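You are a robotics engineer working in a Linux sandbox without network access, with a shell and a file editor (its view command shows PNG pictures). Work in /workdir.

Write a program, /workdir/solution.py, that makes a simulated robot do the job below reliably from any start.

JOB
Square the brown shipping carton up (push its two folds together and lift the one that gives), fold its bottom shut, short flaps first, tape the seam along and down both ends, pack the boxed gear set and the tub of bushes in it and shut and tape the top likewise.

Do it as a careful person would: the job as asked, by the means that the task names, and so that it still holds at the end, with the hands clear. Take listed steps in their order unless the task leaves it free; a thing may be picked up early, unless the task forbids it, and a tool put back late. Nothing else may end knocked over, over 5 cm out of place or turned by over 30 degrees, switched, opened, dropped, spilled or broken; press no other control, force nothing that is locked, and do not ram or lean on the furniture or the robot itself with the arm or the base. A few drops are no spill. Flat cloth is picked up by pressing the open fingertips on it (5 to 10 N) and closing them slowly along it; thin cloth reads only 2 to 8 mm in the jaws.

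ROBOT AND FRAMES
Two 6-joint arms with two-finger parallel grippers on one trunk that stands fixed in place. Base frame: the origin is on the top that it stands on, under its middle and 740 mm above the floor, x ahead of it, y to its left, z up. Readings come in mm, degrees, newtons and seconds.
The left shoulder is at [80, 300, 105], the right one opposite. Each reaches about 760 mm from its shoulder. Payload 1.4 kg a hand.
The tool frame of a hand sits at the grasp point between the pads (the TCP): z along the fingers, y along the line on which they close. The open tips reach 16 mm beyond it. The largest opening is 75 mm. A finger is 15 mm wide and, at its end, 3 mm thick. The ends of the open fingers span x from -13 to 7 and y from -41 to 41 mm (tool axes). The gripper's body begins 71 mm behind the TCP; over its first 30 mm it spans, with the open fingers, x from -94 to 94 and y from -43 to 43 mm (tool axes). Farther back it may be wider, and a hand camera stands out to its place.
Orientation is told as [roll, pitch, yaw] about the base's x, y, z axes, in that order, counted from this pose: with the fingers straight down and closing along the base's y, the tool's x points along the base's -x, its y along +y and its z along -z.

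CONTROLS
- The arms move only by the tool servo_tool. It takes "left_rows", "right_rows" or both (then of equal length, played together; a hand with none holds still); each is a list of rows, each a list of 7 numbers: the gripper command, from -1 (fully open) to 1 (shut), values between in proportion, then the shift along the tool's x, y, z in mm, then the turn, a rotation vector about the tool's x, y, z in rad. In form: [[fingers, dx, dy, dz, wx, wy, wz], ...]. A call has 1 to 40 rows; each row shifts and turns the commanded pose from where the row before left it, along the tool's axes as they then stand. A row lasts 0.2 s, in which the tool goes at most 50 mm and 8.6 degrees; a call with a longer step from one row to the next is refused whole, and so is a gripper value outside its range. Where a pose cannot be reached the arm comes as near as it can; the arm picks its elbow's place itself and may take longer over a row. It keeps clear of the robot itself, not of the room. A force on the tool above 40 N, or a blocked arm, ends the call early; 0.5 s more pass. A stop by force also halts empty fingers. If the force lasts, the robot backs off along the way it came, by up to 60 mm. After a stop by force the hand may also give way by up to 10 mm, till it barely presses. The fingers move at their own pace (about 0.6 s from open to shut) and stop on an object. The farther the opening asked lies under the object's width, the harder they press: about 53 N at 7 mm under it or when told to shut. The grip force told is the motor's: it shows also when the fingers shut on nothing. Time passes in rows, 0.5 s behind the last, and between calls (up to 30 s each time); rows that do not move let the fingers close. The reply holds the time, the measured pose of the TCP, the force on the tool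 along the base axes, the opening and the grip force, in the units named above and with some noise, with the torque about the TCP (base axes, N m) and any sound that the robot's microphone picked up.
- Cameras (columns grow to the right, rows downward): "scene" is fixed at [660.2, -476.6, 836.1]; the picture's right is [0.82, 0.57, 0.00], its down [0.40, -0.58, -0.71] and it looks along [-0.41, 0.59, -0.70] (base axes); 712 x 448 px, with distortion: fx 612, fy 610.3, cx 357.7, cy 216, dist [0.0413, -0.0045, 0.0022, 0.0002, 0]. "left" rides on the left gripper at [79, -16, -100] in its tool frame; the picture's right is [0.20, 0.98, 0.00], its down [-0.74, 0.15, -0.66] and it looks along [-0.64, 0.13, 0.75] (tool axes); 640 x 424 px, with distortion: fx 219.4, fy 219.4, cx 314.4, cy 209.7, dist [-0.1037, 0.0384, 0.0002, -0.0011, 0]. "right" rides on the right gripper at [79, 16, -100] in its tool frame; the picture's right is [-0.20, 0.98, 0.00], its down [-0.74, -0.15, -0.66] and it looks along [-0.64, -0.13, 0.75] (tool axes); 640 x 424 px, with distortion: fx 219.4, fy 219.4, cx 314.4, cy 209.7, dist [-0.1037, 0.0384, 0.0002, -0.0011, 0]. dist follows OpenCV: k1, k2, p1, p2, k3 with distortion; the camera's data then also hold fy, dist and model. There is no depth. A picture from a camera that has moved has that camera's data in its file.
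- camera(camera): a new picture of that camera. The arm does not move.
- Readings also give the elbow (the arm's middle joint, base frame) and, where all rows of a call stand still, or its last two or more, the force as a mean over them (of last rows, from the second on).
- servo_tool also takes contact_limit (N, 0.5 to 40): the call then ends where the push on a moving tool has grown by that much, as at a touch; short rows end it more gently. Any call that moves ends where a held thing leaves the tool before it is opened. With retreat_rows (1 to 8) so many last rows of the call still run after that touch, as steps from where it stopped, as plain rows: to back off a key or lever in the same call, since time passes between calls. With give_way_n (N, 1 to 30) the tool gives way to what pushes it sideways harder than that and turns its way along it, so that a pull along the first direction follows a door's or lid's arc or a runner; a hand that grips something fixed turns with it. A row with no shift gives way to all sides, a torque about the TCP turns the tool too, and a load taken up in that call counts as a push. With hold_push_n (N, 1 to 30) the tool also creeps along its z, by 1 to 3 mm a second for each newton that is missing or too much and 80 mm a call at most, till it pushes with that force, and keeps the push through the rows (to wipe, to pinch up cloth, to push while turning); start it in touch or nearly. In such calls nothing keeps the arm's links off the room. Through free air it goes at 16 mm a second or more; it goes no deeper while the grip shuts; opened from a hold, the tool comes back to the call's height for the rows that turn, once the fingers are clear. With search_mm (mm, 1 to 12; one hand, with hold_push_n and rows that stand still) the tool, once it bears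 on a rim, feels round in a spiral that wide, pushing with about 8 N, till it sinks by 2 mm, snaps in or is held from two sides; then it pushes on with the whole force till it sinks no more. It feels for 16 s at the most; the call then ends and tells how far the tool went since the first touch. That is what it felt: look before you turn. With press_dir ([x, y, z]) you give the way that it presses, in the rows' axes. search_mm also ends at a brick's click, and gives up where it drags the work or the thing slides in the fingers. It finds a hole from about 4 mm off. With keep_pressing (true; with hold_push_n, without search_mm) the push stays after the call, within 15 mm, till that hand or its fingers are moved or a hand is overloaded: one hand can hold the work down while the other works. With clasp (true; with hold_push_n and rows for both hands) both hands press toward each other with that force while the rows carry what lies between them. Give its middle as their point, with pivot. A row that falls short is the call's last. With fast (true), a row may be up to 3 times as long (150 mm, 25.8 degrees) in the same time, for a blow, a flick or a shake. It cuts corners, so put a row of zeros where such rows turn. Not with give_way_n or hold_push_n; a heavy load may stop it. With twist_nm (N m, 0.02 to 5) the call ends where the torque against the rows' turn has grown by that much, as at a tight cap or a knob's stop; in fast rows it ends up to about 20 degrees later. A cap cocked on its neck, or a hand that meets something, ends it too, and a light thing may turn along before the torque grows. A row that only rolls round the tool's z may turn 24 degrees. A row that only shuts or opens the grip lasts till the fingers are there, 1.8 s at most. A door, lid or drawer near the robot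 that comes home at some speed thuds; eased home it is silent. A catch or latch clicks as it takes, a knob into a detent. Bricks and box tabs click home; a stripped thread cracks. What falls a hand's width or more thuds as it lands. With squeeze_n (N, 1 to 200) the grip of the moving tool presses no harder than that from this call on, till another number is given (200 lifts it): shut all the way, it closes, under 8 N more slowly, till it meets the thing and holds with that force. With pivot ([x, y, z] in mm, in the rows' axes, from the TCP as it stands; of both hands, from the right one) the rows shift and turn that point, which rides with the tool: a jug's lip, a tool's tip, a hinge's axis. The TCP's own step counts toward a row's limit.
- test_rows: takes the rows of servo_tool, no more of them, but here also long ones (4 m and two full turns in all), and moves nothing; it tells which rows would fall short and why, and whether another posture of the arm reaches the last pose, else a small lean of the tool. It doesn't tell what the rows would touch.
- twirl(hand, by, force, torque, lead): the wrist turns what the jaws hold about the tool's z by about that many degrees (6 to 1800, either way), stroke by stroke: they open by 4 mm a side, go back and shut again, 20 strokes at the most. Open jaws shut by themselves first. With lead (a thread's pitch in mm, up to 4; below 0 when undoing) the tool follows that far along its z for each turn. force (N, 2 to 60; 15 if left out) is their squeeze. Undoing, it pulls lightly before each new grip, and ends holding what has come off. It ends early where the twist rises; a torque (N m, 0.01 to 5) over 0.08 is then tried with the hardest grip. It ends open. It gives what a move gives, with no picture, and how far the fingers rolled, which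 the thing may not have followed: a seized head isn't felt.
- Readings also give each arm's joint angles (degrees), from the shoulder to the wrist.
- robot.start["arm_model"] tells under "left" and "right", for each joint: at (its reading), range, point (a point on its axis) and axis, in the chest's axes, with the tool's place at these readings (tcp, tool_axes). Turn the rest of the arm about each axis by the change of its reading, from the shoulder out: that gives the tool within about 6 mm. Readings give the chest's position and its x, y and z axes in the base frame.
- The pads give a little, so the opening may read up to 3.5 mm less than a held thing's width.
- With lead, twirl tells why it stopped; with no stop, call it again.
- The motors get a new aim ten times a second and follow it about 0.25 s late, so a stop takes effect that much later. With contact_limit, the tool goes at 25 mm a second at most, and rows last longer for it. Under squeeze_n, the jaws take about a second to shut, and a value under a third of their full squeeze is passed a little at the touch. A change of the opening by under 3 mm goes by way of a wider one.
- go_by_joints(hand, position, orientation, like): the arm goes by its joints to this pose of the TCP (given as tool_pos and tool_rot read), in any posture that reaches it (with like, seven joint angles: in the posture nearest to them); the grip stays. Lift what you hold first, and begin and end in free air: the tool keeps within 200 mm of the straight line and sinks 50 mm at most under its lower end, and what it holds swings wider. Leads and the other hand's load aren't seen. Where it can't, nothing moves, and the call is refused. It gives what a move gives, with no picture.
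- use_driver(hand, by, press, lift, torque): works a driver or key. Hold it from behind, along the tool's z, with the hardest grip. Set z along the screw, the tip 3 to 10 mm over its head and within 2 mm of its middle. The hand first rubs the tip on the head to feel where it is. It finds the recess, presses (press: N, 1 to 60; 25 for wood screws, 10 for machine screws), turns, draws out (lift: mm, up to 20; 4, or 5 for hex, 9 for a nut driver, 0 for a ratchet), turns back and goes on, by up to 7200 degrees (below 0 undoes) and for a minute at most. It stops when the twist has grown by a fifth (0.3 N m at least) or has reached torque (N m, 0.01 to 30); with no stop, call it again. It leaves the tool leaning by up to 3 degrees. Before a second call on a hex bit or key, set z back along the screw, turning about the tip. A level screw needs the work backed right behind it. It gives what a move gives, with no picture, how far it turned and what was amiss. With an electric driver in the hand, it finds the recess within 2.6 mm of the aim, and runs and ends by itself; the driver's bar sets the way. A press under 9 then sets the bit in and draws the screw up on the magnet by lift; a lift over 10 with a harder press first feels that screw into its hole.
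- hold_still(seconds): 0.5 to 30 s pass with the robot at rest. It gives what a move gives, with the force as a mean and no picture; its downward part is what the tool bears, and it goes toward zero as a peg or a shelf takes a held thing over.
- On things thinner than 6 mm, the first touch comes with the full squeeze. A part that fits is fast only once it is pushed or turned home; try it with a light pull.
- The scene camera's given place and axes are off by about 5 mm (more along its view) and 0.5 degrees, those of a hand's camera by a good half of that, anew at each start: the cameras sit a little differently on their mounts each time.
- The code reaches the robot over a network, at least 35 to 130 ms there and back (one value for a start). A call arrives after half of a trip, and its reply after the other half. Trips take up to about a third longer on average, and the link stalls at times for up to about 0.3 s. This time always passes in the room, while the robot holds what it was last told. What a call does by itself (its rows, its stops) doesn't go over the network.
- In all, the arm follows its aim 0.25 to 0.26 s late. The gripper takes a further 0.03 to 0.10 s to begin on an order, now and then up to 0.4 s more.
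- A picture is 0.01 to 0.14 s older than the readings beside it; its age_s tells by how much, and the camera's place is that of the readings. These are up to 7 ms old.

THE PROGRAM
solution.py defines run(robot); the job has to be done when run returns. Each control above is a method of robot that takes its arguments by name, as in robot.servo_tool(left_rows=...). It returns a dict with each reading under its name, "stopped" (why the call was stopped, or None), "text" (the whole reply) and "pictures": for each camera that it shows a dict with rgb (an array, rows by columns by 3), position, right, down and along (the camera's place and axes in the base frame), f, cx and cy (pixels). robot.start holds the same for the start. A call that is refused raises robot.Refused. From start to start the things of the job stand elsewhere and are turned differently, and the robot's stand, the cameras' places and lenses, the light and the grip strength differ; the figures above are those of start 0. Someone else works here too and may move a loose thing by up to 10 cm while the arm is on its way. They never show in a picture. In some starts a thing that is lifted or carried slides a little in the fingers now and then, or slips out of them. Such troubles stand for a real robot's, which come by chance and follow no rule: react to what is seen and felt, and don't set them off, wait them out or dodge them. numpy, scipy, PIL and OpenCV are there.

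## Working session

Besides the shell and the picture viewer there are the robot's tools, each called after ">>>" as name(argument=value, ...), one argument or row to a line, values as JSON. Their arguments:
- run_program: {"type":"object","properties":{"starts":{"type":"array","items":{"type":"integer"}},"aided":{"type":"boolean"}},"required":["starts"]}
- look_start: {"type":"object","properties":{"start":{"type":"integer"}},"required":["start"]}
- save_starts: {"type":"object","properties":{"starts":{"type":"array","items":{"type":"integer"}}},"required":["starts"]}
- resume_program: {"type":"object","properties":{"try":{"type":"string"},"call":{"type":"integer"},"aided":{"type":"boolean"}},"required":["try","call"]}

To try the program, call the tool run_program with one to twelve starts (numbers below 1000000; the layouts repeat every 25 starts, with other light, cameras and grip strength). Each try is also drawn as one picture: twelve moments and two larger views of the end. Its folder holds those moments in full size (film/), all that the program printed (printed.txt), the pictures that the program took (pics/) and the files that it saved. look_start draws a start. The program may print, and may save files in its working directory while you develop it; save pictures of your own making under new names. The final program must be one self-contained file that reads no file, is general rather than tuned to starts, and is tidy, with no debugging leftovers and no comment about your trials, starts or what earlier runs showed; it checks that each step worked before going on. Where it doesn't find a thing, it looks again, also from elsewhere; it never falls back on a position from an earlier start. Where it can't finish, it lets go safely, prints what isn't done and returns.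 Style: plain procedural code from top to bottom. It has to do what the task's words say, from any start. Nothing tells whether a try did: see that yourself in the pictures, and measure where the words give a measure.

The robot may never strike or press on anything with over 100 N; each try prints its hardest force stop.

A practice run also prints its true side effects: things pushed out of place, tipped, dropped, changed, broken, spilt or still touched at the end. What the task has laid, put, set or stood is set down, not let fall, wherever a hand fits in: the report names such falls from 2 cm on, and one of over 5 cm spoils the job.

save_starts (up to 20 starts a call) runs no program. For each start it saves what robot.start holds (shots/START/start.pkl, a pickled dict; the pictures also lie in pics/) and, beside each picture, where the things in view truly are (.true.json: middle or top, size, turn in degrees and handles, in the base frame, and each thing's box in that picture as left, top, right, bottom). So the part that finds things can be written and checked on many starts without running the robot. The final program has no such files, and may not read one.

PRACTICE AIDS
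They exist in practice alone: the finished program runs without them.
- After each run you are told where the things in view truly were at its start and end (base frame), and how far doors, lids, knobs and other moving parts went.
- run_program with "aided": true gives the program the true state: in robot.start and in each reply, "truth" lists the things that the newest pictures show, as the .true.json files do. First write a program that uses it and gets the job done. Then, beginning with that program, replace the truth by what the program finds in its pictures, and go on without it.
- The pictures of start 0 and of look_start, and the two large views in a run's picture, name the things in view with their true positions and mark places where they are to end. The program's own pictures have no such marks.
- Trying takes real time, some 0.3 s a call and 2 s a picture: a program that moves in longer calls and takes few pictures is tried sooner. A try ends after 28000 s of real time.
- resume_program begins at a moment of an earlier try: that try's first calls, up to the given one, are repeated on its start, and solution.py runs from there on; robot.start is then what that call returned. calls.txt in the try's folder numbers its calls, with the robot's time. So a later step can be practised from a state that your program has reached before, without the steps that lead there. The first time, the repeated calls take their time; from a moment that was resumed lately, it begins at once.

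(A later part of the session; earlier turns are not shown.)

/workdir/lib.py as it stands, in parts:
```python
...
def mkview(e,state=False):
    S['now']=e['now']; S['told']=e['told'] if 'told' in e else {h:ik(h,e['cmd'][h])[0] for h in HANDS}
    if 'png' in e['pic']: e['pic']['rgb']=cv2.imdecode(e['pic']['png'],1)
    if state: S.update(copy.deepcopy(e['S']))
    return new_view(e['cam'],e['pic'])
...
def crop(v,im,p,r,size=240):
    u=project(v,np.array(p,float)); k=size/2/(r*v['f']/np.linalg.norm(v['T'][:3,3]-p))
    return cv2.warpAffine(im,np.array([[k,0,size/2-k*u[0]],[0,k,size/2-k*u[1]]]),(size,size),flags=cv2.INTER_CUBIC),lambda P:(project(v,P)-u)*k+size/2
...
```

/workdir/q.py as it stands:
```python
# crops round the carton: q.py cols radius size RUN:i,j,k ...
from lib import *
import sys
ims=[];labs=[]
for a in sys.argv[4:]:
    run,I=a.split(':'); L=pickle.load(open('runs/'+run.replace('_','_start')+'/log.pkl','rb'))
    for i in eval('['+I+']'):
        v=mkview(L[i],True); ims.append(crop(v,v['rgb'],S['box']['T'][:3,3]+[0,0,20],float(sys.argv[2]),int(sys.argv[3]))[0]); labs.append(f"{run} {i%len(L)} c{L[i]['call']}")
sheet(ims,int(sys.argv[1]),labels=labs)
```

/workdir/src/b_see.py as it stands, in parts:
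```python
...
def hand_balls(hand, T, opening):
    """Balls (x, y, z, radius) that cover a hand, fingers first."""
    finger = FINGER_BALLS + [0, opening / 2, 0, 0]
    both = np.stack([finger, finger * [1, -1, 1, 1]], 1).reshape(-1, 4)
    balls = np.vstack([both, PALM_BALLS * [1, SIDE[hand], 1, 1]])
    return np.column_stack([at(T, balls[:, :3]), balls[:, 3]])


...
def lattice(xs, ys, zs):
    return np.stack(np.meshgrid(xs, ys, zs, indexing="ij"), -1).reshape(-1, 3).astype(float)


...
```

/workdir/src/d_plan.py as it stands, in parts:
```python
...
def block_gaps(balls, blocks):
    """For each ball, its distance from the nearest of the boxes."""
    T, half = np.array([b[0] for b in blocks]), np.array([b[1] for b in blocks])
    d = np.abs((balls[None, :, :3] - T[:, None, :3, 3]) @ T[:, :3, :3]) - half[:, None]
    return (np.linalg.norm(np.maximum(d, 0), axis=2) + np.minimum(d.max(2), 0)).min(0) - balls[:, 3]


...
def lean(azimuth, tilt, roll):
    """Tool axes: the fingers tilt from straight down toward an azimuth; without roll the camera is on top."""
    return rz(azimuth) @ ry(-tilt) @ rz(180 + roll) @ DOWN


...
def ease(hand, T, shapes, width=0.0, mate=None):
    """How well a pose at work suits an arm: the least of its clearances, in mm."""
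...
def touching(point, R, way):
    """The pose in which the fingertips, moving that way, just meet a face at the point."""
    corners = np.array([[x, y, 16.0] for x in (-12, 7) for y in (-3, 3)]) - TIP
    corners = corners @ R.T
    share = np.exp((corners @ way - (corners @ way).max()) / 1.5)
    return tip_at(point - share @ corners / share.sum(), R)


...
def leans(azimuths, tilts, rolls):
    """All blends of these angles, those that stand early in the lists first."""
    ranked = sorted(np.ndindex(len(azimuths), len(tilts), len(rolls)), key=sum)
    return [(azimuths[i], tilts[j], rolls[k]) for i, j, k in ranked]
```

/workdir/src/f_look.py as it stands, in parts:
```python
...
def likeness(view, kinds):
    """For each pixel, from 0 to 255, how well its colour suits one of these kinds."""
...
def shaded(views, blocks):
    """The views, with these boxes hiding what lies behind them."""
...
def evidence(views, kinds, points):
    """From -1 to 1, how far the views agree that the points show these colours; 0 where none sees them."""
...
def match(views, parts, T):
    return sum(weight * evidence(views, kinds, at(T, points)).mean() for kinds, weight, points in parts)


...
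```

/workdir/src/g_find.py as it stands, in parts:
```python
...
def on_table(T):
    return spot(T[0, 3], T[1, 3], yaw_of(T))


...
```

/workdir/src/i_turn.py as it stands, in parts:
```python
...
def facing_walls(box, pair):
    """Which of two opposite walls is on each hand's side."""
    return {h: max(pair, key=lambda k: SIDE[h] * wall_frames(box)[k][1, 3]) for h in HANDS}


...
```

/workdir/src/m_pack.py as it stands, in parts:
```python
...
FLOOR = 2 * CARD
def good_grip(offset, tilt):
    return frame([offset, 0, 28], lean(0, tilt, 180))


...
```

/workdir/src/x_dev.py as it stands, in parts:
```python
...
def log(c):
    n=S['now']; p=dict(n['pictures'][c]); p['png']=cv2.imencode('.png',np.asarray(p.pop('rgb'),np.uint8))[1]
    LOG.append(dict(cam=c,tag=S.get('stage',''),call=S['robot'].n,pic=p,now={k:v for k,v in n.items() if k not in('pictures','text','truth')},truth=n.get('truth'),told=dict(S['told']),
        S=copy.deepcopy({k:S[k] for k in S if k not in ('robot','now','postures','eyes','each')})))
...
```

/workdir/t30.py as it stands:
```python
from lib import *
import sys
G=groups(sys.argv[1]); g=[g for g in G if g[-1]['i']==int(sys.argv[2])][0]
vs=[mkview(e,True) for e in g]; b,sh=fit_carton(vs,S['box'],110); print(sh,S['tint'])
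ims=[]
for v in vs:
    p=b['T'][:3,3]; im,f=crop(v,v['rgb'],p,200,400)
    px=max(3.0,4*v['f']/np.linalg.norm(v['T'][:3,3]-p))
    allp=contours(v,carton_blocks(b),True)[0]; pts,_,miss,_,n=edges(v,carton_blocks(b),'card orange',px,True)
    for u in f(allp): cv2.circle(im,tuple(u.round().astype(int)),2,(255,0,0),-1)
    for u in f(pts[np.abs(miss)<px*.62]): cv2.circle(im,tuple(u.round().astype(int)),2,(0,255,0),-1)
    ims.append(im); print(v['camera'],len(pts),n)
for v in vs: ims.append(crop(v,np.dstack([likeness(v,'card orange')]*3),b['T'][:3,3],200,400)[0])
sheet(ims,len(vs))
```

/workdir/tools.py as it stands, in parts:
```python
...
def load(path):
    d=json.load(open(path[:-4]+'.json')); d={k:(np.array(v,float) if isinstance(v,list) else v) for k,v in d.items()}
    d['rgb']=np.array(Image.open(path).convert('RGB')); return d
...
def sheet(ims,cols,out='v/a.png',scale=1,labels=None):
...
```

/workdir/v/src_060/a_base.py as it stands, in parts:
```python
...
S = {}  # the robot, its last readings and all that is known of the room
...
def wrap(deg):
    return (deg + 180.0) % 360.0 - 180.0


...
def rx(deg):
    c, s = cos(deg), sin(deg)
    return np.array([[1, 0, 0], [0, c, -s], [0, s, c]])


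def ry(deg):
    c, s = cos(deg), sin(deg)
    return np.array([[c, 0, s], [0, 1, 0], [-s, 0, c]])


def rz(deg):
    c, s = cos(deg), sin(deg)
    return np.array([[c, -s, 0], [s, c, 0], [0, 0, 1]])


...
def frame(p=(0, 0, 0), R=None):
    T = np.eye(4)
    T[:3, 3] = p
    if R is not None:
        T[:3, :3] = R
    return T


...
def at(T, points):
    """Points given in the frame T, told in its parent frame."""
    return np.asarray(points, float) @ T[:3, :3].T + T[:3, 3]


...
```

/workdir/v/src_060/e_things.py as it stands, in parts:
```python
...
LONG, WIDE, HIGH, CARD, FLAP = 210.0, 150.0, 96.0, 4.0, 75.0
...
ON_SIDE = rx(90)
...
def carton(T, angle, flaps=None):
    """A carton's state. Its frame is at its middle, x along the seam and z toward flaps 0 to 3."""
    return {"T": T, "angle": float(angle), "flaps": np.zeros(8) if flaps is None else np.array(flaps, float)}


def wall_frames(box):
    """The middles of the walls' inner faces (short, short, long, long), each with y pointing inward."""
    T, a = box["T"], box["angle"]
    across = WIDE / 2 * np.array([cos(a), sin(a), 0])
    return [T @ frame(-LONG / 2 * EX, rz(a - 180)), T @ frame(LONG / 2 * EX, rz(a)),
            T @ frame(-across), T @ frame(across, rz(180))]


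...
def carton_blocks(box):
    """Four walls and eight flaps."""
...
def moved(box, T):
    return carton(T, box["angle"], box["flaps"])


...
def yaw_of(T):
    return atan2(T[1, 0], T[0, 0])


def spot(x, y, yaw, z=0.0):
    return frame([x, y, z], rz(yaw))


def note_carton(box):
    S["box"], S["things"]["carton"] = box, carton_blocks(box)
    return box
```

```bash
cd /workdir && python3 t30.py 084_start37 50
```

```text
0.4597457627118644 {'right': array([-0.3,  0.1], dtype=float32), 'left': array([-0.3,  0.1], dtype=float32), 'scene': array([-0.3,  0.1], dtype=float32)}
scene 91 132
left 144 209
right 63 129
```

View /workdir/v/a.png

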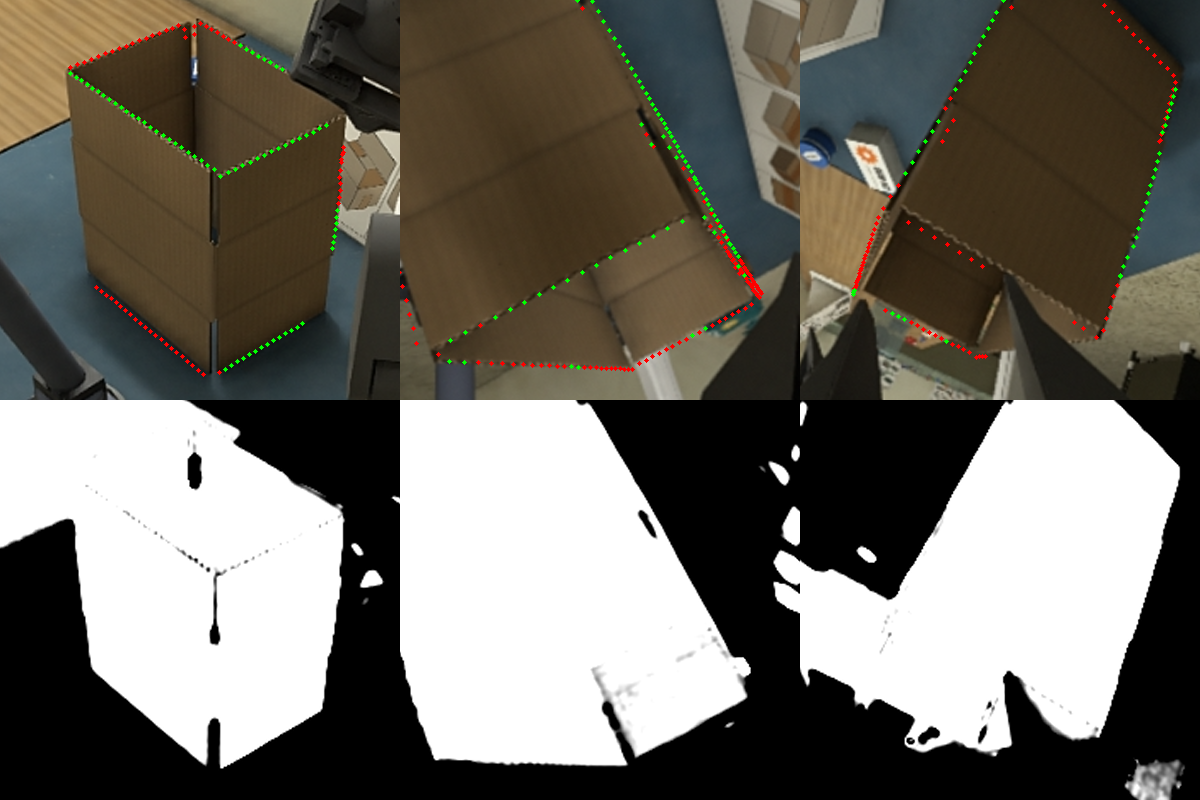

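```bash
cd /workdir && cat > t31.py <<'E'
import glob,re,numpy as np
R=[]
for f in sorted(glob.glob('runs/0[78]*/out.txt')):
    for l in open(f):
        m=re.match(r'\s+V ([\d.]+) .*err \[(.*?)\] (\S+) (\S+) ',l)
        if m and float(m[1])>0: e=np.array(m[2].split(),float); R.append((float(m[1]),np.linalg.norm(e),float(m[3]),abs(float(m[4])),f))
A=np.array([r[:4] for r in R]); bad=(A[:,1]>25)|(A[:,2]>8)|(A[:,3]>10)
print(len(A),np.histogram(A[~bad,0],np.arange(0,1.01,.1))[0]); 
for r,b in zip(R,bad):
    if b: print(np.round(r[:4],2),r[4])
E
python3 t31.py; python3 q.py 3 150 400 084_28:133,138,144 084_46:148,153,159
```

```text
328 [ 0  0  0  0 17 22 33 75 82 71]
[1.0000e-01 1.8517e+02 5.1400e+01 7.9100e+01] runs/077_start1/out.txt
[1.1000e-01 1.8567e+02 5.1600e+01 7.9500e+01] runs/077_start1/out.txt
[1.1000e-01 1.1494e+02 9.5700e+01 2.2200e+01] runs/077_start1/out.txt
[  0.11 100.24  52.7    7.4 ] runs/077_start1/out.txt
[1.1000e-01 1.8775e+02 5.3400e+01 8.0800e+01] runs/077_start1/out.txt
[3.0000e-02 1.9329e+02 7.4000e+01 8.1000e+01] runs/077_start1/out.txt
[1.1000e-01 1.9012e+02 5.3500e+01 8.1200e+01] runs/077_start1/out.txt
[1.2000e-01 1.2764e+02 1.0670e+02 1.6300e+01] runs/077_start1/out.txt
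[1.1000e-01 1.9048e+02 5.3800e+01 8.1800e+01] runs/077_start1/out.txt
[6.0000e-02 2.0592e+02 7.2500e+01 8.1900e+01] runs/077_start1/out.txt
[ 0.38 24.88  2.6  17.9 ] runs/077_start21/out.txt
[ 0.39 24.88  2.7  17.9 ] runs/077_start21/out.txt
[ 0.2  47.02  1.9  33.5 ] runs/077_start21/out.txt
[ 0.21 47.02  1.8  33.5 ] runs/077_start21/out.txt
[ 0.5 31.   0.2 23.8] runs/077_start3/out.txt
[ 0.5  31.18  0.2  23.8 ] runs/077_start3/out.txt
[ 0.39 34.73  1.2  27.2 ] runs/077_start3/out.txt
[ 0.4  34.73  1.2  27.2 ] runs/077_start3/out.txt
[3.0000e-02 2.2163e+02 4.1300e+01 7.4800e+01] runs/077_start6/out.txt
[6.0000e-02 3.3753e+02 4.1900e+01 7.5100e+01] runs/077_start6/out.txt
[8.0000e-02 1.4773e+02 1.5300e+02 6.4000e+00] runs/077_start6/out.txt
[1.5000e-01 1.5329e+02 2.7900e+01 1.9500e+01] runs/077_start6/out.txt
[3.0000e-02 2.2082e+02 4.0900e+01 7.5400e+01] runs/077_start6/out.txt
[6.0000e-02 3.3619e+02 4.2600e+01 7.5500e+01] runs/077_start6/out.txt
[8.0000e-02 1.4629e+02 3.7400e+01 1.9800e+01] runs/077_start6/out.txt
[1.200e-01 1.570e+02 1.675e+02 7.100e+00] runs/077_start6/out.txt
[3.0000e-02 2.2218e+02 4.2200e+01 7.5500e+01] runs/077_start6/out.txt
[6.0000e-02 3.3701e+02 4.3300e+01 7.5500e+01] runs/077_start6/out.txt
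```

View /workdir/v/a.png

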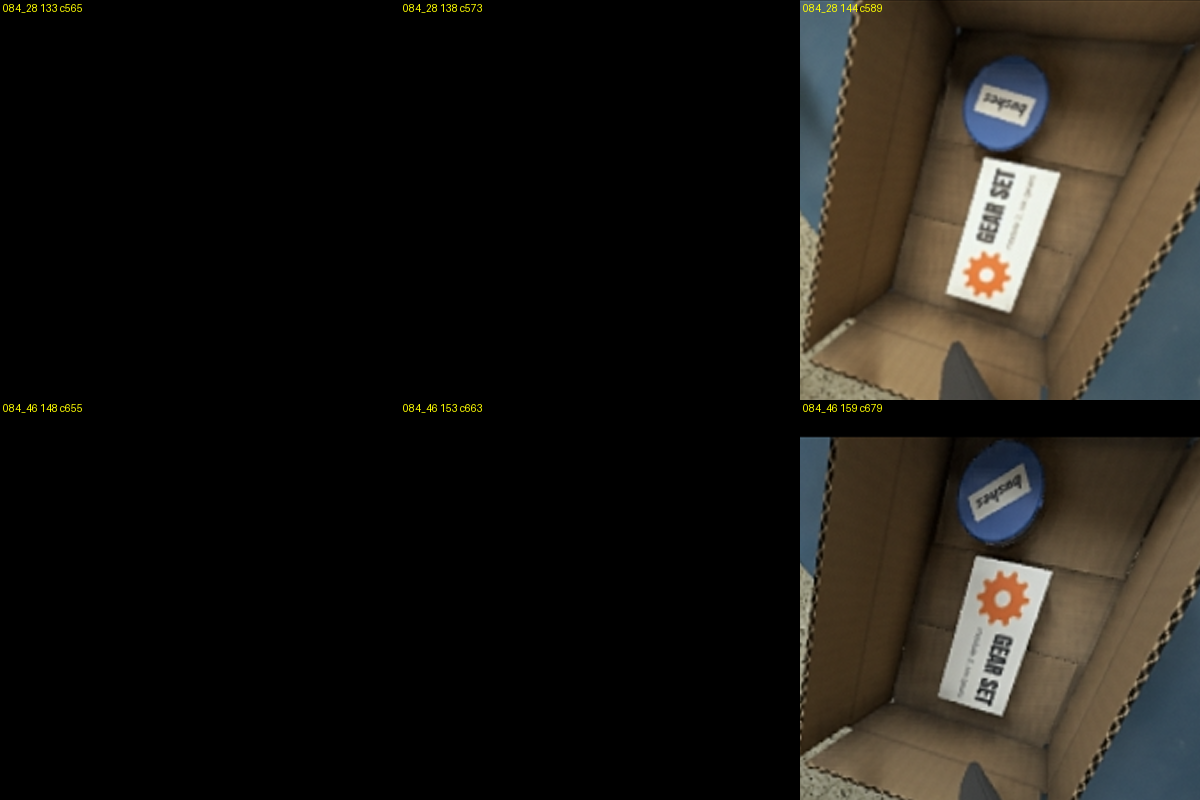

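```bash
cd /workdir && cat > t32.py <<'E'
from lib import *
ims=[]
for run,I in (('084_start28',(125,129,144)),('084_start46',(140,159))):
    L=pickle.load(open(f'runs/{run}/log.pkl','rb'))
    for i in I:
        v=mkview(L[i],True); p=S['box']['T'][:3,3]
        points = at(on_table(S["box"]["T"]), lattice(np.arange(-100, 101, 5), np.arange(-65, 66, 5), FLOOR + 38))
        vs=shaded([v],S['things']['carton']); ev=evidence(vs,'blue',points)
        im,f=crop(v,v['rgb'],p,150,300)
        for u in f(points[ev==0]): cv2.circle(im,tuple(u.round().astype(int)),1,(255,0,0),-1)
        ims.append(np.vstack([im,crop(v,np.dstack([likeness(v,'paper'),likeness(v,'table'),likeness(v,'blue')]),p,150,300)[0]]))
        print(run,i,v['T'][:3,3].round(),[(k,25*(evidence(vs,k,points)>.3).sum()) for k in ('blue','blue table','paper')])
sheet(ims,5)
E
python3 t32.py
```

```text
084_start28 125 [257. 206. 422.] [('blue', np.int64(0)), ('blue table', np.int64(0)), ('paper', np.int64(6125))]
084_start28 129 [254. 210. 424.] [('blue', np.int64(0)), ('blue table', np.int64(75)), ('paper', np.int64(6150))]
084_start28 144 [215. 102. 363.] [('blue', np.int64(550)), ('blue table', np.int64(550)), ('paper', np.int64(6325))]
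084_start46 140 [237. 103. 333.] [('blue', np.int64(400)), ('blue table', np.int64(500)), ('paper', np.int64(4825))]
084_start46 159 [221. 114. 361.] [('blue', np.int64(625)), ('blue table', np.int64(675)), ('paper', np.int64(5675))]
```

View /workdir/v/a.png

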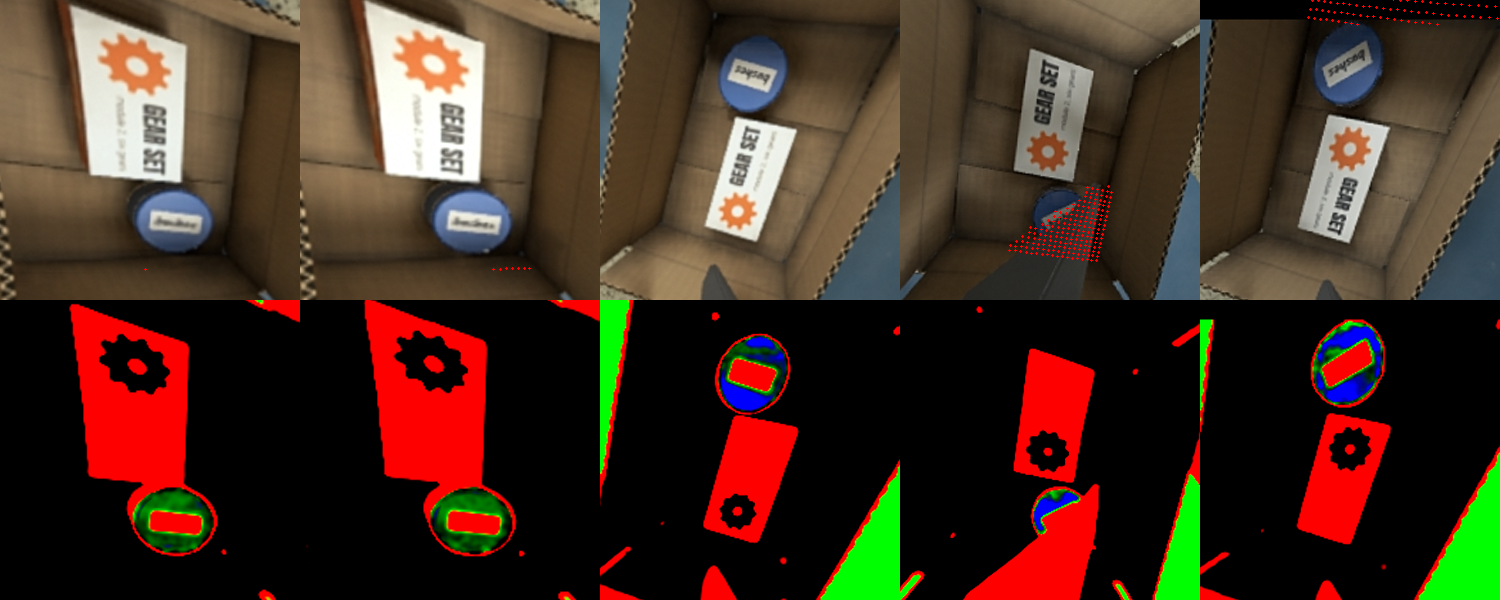

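```bash
cd /workdir && cat > t33.py <<'E'
from lib import *
np.set_printoptions(precision=0)
# packing clearances
box=note_carton(carton(spot(250,90,40,52)@frame(R=rx(180)),90,[90]*4+[0]*4))
for z in (-3,20,50,85,135,153,205):
    row=[]
    for x in (48,54,58,62,66):
        T=spot(250,90,40,FLOOR)@frame([x,0,z])@good_grip(0,38); b=hand_balls('left',T,55); g=block_gaps(b,S['things']['carton'])
        row.append((round(g[:-4].min()),round(g[-4:].min())))
    print(z,row)
# turn clearances
def ways(box,sign,place):
    T=box['T']; skew=wrap(2*(yaw_of(T)-90))/2
    def raised(t, gap):
        R = rz((1 - t) * skew) @ ry(90 * sign * t) @ rz(-skew) @ T[:3, :3]
        low = min(B[2, 3] - np.abs(B[2, :3]) @ half for B, half in carton_blocks(moved(box, frame(R=R))))
        return frame([*(T + t * (place - T))[:2, 3], gap - low], R)
    return [moved(box,P) for P in [raised(0,0)]+[raised(t,16) for t in np.linspace(0,1,7)]+[raised(1,0)]]
ch=leans(-np.array([90,80,70,60,105]),(62,56,50),[-80,-60,-40,-20])
for x in (200,235):
  for y in (65,105):
    place=spot(x,y,90); b0=carton(spot(x,y,90,79)@frame(R=ON_SIDE),90)
    cases=[ways(b0,1,place),ways(b0,-1,place)]
    b1=carton(spot(x,y,90,123),90,[90]*4+[0]*4); w=ways(b1,1,place); cases+=[w,ways(w[-1],1,place)]
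    for w in cases:
        k=facing_walls(w[0],(0,1))['left']; out=[]
        for c in ch:
            e=np.min([ease('left',touching(at(wall_frames(b)[k],[0,-CARD-o,0]),lean(*c),wall_frames(b)[k][:3,1]),carton_blocks(b)) for b,o in zip(w+[w[0],w[-1]],[0]*len(w)+[18,20])],axis=0)
            out.append((round(e.min()),tuple(map(int,c)),tuple(int(v) for v in e[[0,2,3,4]])))
        out.sort(key=lambda o:-o[0]); print(x,y,out[:2],[o[2] for o in out if o[1]==(-80,56,-60)])
E
python3 t33.py
```

```text
-3 [(12, 3), (12, 9), (12, 13), (8, 17), (4, 21)]
20 [(20, 3), (16, 9), (12, 13), (8, 17), (4, 21)]
50 [(20, 3), (18, 9), (14, 13), (11, 17), (7, 21)]
85 [(20, 3), (20, 9), (20, 13), (20, 17), (20, 21)]
135 [(32, 22), (32, 25), (32, 28), (32, 31), (28, 34)]
153 [(40, 38), (40, 41), (37, 43), (33, 45), (29, 47)]
205 [(69, 88), (69, 89), (68, 90), (66, 92), (64, 93)]
200 65 [(22, (-70, 56, -60), (21, 69, 28, 39)), (22, (-70, 50, -60), (21, 81, 30, 28))] [(13, 69, 22, 44)]
200 65 [(26, (-60, 50, -80), (30, 93, 26, 31)), (22, (-70, 56, -60), (21, 69, 28, 40))] [(13, 69, 22, 44)]
200 65 [(26, (-60, 50, -80), (30, 93, 26, 31)), (22, (-70, 56, -60), (21, 69, 27, 47))] [(13, 69, 21, 44)]
200 65 [(34, (-80, 50, -40), (33, 41, 33, 34)), (30, (-90, 50, -40), (30, 41, 45, 41))] [(36, 42, 12, 44)]
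200 105 [(0, (-60, 50, -60), (0, 81, 14, 16)), (-1, (-60, 50, -80), (5, 93, -1, 20))] [(-11, 69, -1, 44)]
200 105 [(0, (-60, 50, -60), (0, 81, 14, 16)), (-1, (-60, 50, -80), (5, 93, -1, 31))] [(-11, 69, -1, 44)]
200 105 [(0, (-60, 50, -60), (0, 81, 14, 39)), (-3, (-70, 50, -60), (-3, 81, 11, 42))] [(-11, 69, -2, 44)]
200 105 [(18, (-70, 50, -40), (20, 41, 18, 26)), (17, (-80, 50, -40), (17, 41, 27, 34))] [(16, 42, -8, 44)]
235 65 [(39, (-70, 56, -60), (39, 69, 50, 39)), (38, (-70, 50, -80), (39, 92, 40, 37))] [(25, 69, 45, 44)]
235 65 [(40, (-70, 50, -80), (39, 92, 40, 39)), (39, (-70, 56, -60), (39, 69, 50, 40))] [(25, 69, 45, 44)]
235 65 [(39, (-70, 56, -60), (39, 69, 49, 47)), (39, (-70, 50, -80), (39, 92, 38, 39))] [(25, 69, 43, 44)]
235 65 [(41, (-80, 50, -60), (50, 54, 47, 41)), (38, (-90, 50, -60), (38, 54, 44, 38))] [(48, 42, 37, 44)]
235 105 [(23, (-60, 56, -60), (23, 70, 34, 26)), (22, (-60, 62, -60), (22, 58, 21, 34))] [(0, 69, 24, 44)]
235 105 [(24, (-60, 50, -80), (26, 93, 23, 31)), (23, (-60, 56, -60), (23, 70, 34, 27))] [(0, 69, 24, 44)]
235 105 [(23, (-60, 56, -60), (23, 70, 33, 42)), (23, (-60, 50, -80), (26, 93, 22, 31))] [(0, 69, 23, 44)]
235 105 [(31, (-70, 56, -40), (37, 30, 45, 38)), (30, (-70, 50, -20), (34, 34, 42, 29))] [(27, 42, 21, 44)]
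```

```bash
cd /workdir && cat > t34.py <<'E'
import glob,re
for f in sorted(glob.glob('runs/0[78]*/out.txt')):
    L=open(f).read().split('\n'); last=None; ch=None; on=[]
    for l in L:
        if l.startswith('easiest left'): ch=l[13:]; on=[]
        if l.startswith('  on'): on.append(re.sub(r'[. ]+',' ',l[4:]))
        m=re.match(r'\s+T\s+\[(.*?)\] rpy \[(.*?)\] a (\S+) \[(.*?)\]',l)
        if m:
            p=[float(x) for x in m[1].split()]; a=float(m[3])
            if last and abs(last[0][2]-80)<8 and p[2]>115 and float(m[4].split()[2])<30 and len(on)>=2: print(f[5:-8],re.sub(r'[. ]+',' ',ch),[int(x) for x in last[0][:2]],last[1],a,on[0],on[-1])
            last=(p,a)
E
python3 t34.py; cat t26.py | head -30
```

```text
079_start6 25 [-65 50 -80 ] [216, 80] 91.7 62.0  [ 2 -11 -8 ] [ -4 -2 -14 ]  [-65 -13 -14 ] [ 5 -7 -9 ]
084_start26 26 [-65 58 -80 ] [219, 86] 81.9 96.4  [ 2 -7 24 ] [10 -7 5 ]  [-15 -6 3 ] [18 -8 -5 ]
084_start28 31 [-65 58 -80 ] [240, 87] 87.6 95.2  [-3 -7 1 ] [ 8 -11 -10 ]  [-3 -5 -5 ] [ 6 -12 -7 ]
084_start37 34 [-65 58 -80 ] [238, 82] 85.3 87.3  [ 4 -10 -2 ] [ -0 -3 -10 ]  [ 1 -9 -9 ] [ 2 -6 -8 ]
084_start42 28 [-65 50 -80 ] [226, 85] 76.7 103.2  [ 3 -12 11 ] [11 -6 -8 ]  [ 14 -11 -11 ] [14 -6 -9 ]
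084_start46 27 [-65 58 -80 ] [232, 82] 86.8 97.0  [ 0 -13 4 ] [ 8 -6 -3 ]  [ -2 -12 -3 ] [15 -6 -9 ]
084_start47 21 [-65 50 -80 ] [208, 79] 87.2 66.6  [ 1 -10 1 ] [-4 -3 -5 ]  [-49 -10 -0 ] [-9 -9 -5 ]
from t14 import *
lib.say=lambda *a:None
for k in (6,12,15,22,23,24):
    layout(k); plan_places(); S['things']={'leaflet':S['things']['leaflet']}; x=S['stand'][0,3]
    print(k,x,S['leaflet'][:2,3],round(yaw_of(S['leaflet'])),end=' | ')
    for z in (50,79,123):
        print('z',z,' '.join('%d'%ease('right',tip_at([x,-26,z],ry(p)@lean(90,57,180)),None,52).min() for p in (-58,-49,-40,-31,32,41,50,59)),end=' | ')
    print()
```

```bash
cd /workdir && python3 t26.py; sed 's/-26,z/-38,z/' t26.py > t26b.py; python3 t26b.py
```

```text
6 210.0 [ 464. -108.] -100 | z 50 -14 -6 2 10 45 39 29 4 | z 79 -5 3 12 21 49 39 29 18 | z 123 11 21 30 39 49 39 29 20 | 
12 235.0 [501. -91.] -93 | z 50 -11 -3 5 15 45 37 29 13 | z 79 -3 6 15 25 47 37 29 20 | z 123 12 23 33 43 47 37 29 20 | 
15 235.0 [ 482. -238.] -96 | z 50 -11 -3 5 15 45 37 29 8 | z 79 -3 6 15 25 47 37 29 20 | z 123 12 23 33 43 47 37 29 20 | 
22 205.0 [441.  65.] -87 | z 50 -14 -6 1 9 45 39 27 2 | z 79 -5 3 12 20 50 39 29 15 | z 123 10 20 30 39 50 39 29 20 | 
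23 215.0 [ 471. -228.] -83 | z 50 -13 -5 2 11 45 38 22 -2 | z 79 -5 4 13 22 49 38 29 11 | z 123 11 21 31 40 49 38 29 20 | 
24 220.0 [482. -78.] -102 | z 50 -13 -5 3 12 45 38 28 3 | z 79 -4 4 13 22 48 38 29 16 | z 123 11 21 31 40 48 38 29 20 | 
6 210.0 [ 464. -108.] -100 | z 50 -18 -9 -1 7 45 38 23 -1 | z 79 -8 0 10 19 47 38 29 12 | z 123 8 18 28 37 47 38 29 20 | 
12 235.0 [501. -91.] -93 | z 50 -15 -6 2 12 45 37 29 9 | z 79 -6 3 13 23 45 37 29 21 | z 123 10 20 31 41 45 37 29 21 | 
15 235.0 [ 482. -238.] -96 | z 50 -15 -6 2 12 45 37 28 4 | z 79 -6 3 13 23 45 37 29 17 | z 123 10 20 31 41 45 37 29 21 | 
22 205.0 [441.  65.] -87 | z 50 -18 -10 -1 7 45 38 23 -1 | z 79 -9 0 9 18 48 38 29 12 | z 123 8 18 28 37 48 38 29 20 | 
23 215.0 [ 471. -228.] -83 | z 50 -18 -9 0 8 45 37 20 -4 | z 79 -8 1 10 19 47 37 29 9 | z 123 8 19 29 38 47 37 29 21 | 
24 220.0 [482. -78.] -102 | z 50 -17 -8 0 9 45 37 22 -2 | z 79 -8 1 11 20 46 37 28 10 | z 123 9 19 29 38 46 37 28 21 | 
```

```bash
cd /workdir && for r in 084_start26 084_start28 084_start37 084_start42 084_start46 083_start1; do echo == $r; grep '^roll' runs/$r/out.txt | sed 's/-0\. / 0 /g; s/\. / /g; s/\.\]/]/g; s/  */ /g; s/\[ /[/g; s/heard: //; s/rip, /r/g; s/^roll //' | awk '$1>=108{printf "%s; ",$0; f=1} $1<100&&f{print ""; print ""; f=0}' | sed 's/\] \[[^]]*\]/]/g'; echo; done 2>/dev/null| cut -c1-700
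```

```text
== 084_start26
108 12.0 48 [134 2 -11] ; 121 11.0 50 [137 0 4] ; 130 -12 52 [129 4 -9] ; 121 -13 52 [125 3 -11] ; 121 -13 52 [120 2 -10] rip; 121 -53.0 52 [119 1 -48] rip; 121 -53.0 42 [118 1 -51] ; 121 -53.0 35 [119 0 -50] snap; 129 -53.0 35 [124 3 -53] ; 146 -33.0 45 [144 -1 -34] ; 

108 12.0 48 [134 -4 -2] ; 121 11.0 50 [132 -1 14] ; 130 -12 52 [123 4 3] ; 133 -15 52 [123 4 -2] ; 136 -18 52 [128 1 -5] ; 139 -21 52 [130 1 -8] ; 121 -13 52 [116 -1 1] ; 121 -13 52 [77 11 14] rsnap; 121 -53.0 52 [49 19 8] ; 121 -53.0 52 [45 17 7] ; 121 -53.0 52 [45 16 6] ; 121 -53.0 42 [30 18 7] ; 121 -53.0 35 [16 19 7] ; 121 -53.0 28 [10 18 5] ; 121 -53.0 20 [31 -3 0] ; 129 -53.0 20 [89 -21 3] ; 146 -33.0 45 [137 6 -23] ; 

108 12.0 48 [127 2 -9] ; 121 11.0 50 [133 -1 3] ; 130 -12 52 [129 4 -10] ; 121 -13 52 [125 1 -14] ; 121 -13 52 [121 2 -11] rip; 121 -53.0 52 [121 -17 -13] ; 121 -53.0 52 [121 7 -51] rip; 121 -53.0 42 [120 9 -53] ; 121 -53.0 35 [122 7 -52] snap; 129 -53.0 35 [128 7 -58] ; 146 -33.0 45 [143 3 -34] ; 
== 084_start28
108 12.0 48 [115 2 16] ; 121 11.0 50 [139 2 3] ; 130 -12 52 [132 4 -11] ; 121 -13 52 [129 1 -14] ; 121 -13 52 [126 1 -13] rip; 121 -53.0 52 [125 0 -50] rrip; 121 -53.0 42 [122 1 -53] snap; 129 -53.0 42 [130 4 -54] ; 146 -33.0 45 [150 2 -34] ; 

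108 12.0 48 [129 -2 -3] ; 121 11.0 50 [133 -3 5] ; 130 -12 52 [126 4 -6] ; 133 -15 52 [128 3 -9] ; 121 -13 52 [124 0 -10] ; 121 -13 52 [119 -2 -8] rip; 121 -53.0 52 [119 -2 -48] rrip; 121 -53.0 42 [116 1 -48] snap; 129 -53.0 42 [121 3 -49] ; 146 -33.0 45 [142 2 -29] ; 

108 12.0 48 [129 3 -7] ; 121 11.0 50 [137 1 6] ; 130 -12 52 [132 2 -10] ; 121 -13 52 [125 2 -12] ; 121 -13 52 [122 1 -12] rip; 121 -53.0 52 [122 0 -53] rsnap, rip; 121 -53.0 42 [120 -1 -50] ; 121 -53.0 35 [122 -1 -49] snap; 129 -53.0 35 [128 4 -53] ; 146 -33.0 45 [147 1 -34] ; 
== 084_start37
108 12.0 48 [131 1 -8] ; 121 11.0 50 [140 -2 6] ; 130 -12 52 [131 1 -8] ; 133 -15 52 [133 2 -12] ; 121 -13 52 [121 3 -11] ; 121 -13 52 [115 2 -9] rip; 121 -53.0 52 [114 2 -46] rip; 121 -53.0 42 [113 1 -49] ; 121 -53.0 35 [114 -1 -48] snap; 129 -53.0 35 [126 -1 -48] ; 146 -33.0 45 [147 0 -33] ; 
== 084_start42
108 12.0 48 [128 1 1] ; 121 11.0 50 [133 -2 5] ; 130 -12 52 [126 3 -7] ; 133 -15 52 [129 3 -9] ; 121 -13 52 [125 0 -9] ; 121 -13 52 [121 0 -10] rip; 121 -53.0 52 [122 0 -52] rip; 121 -53.0 42 [119 1 -48] ; 121 -53.0 35 [120 -1 -47] snap; 129 -53.0 35 [123 2 -51] ; 146 -33.0 45 [142 1 -31] ; 
== 084_start46
108 12.0 48 [131 -1 -3] ; 121 11.0 50 [133 -1 10] ; 130 -12 52 [126 2 -1] ; 133 -15 52 [127 2 -4] ; 136 -18 52 [129 1 -7] ; 139 -21 52 [132 0 -9] ; 121 -13 52 [122 -2 -3] ; 121 -13 52 [119 -2 -1] rip; 121 -53.0 52 [119 -16 -10] ; 121 -53.0 52 [118 -9 -11] ; 121 -53.0 52 [117 -7 -11] ; 121 -53.0 42 [116 -6 -8] ; 121 -53.0 35 [116 -6 -7] ; 121 -53.0 28 [116 -6 -7] ; 121 -53.0 20 [116 -6 -5] ; 129 -53.0 20 [121 -6 -4] ; 146 -33.0 45 [139 14 -26] ; 

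108 12.0 48 [132 0 -8] ; 121 11.0 50 [137 1 6] ; 130 -12 52 [128 4 -6] ; 133 -15 52 [129 3 -10] ; 121 -13 52 [124 0 -8] ; 121 -13 52 [120 0 -7] rip; 121 -53.0 52 [120 -1 -47] rrip; 121 -53.0 42 [120 -1 -48] ; 121 -53.0 35 [123 0 -48] snap; 129 -53.0 35 [125 1 -49] ; 146 -33.0 45 [143 5 -32] ; 

108 12.0 48 [129 0 -6] ; 121 11.0 50 [132 0 6] ; 130 -12 52 [126 2 -5] ; 133 -15 52 [127 2 -8] ; 136 -18 52 [130 0 -12] ; 121 -13 52 [124 -2 -8] ; 121 -13 52 [120 -2 -7] rip; 121 -53.0 52 [120 -2 -49] rrip; 121 -53.0 42 [120 -1 -47] ; 121 -53.0 35 [122 -1 -46] snap; 129 -53.0 35 [124 3 -50] ; 146 -33.0 45 [141 1 -32] ; 

108 12.0 48 [110 -1 11] ; 121 11.0 50 [130 -1 3] ; 130 -12 52 [129 2 -9] ; 133 -15 52 [128 3 -14] ; 121 -13 52 [128 0 -14] ; 121 -13 52 [124 0 -13] rip; 121 -53.0 52 [124 -1 -53] rsnap, rip; 121 -53.0 42 [123 -1 -52] ; 121 -53.0 35 [126 -1 -51] snap; 129 -53.0 35 [128 2 -53] ; 146 -33.0 45 [142 2 -34] ; 

108 12.0 48 [131 1 -3] ; 121 11.0 50 [134 1 6] ; 130 -12 52 [131 1 -7] ; 133 -15 52 [131 2 -10] ; 121 -13 52 [131 -2 -9] rip; 121 -13 52 [127 -1 -8] ; 121 -53.0 52 [128 -4 -45] rip; 121 -53.0 42 [127 1 -48] snap, rsnap, rip; 129 -53.0 42 [130 5 -50] ; 146 -33.0 45 [144 5 -30] ; 
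== 083_start1
```

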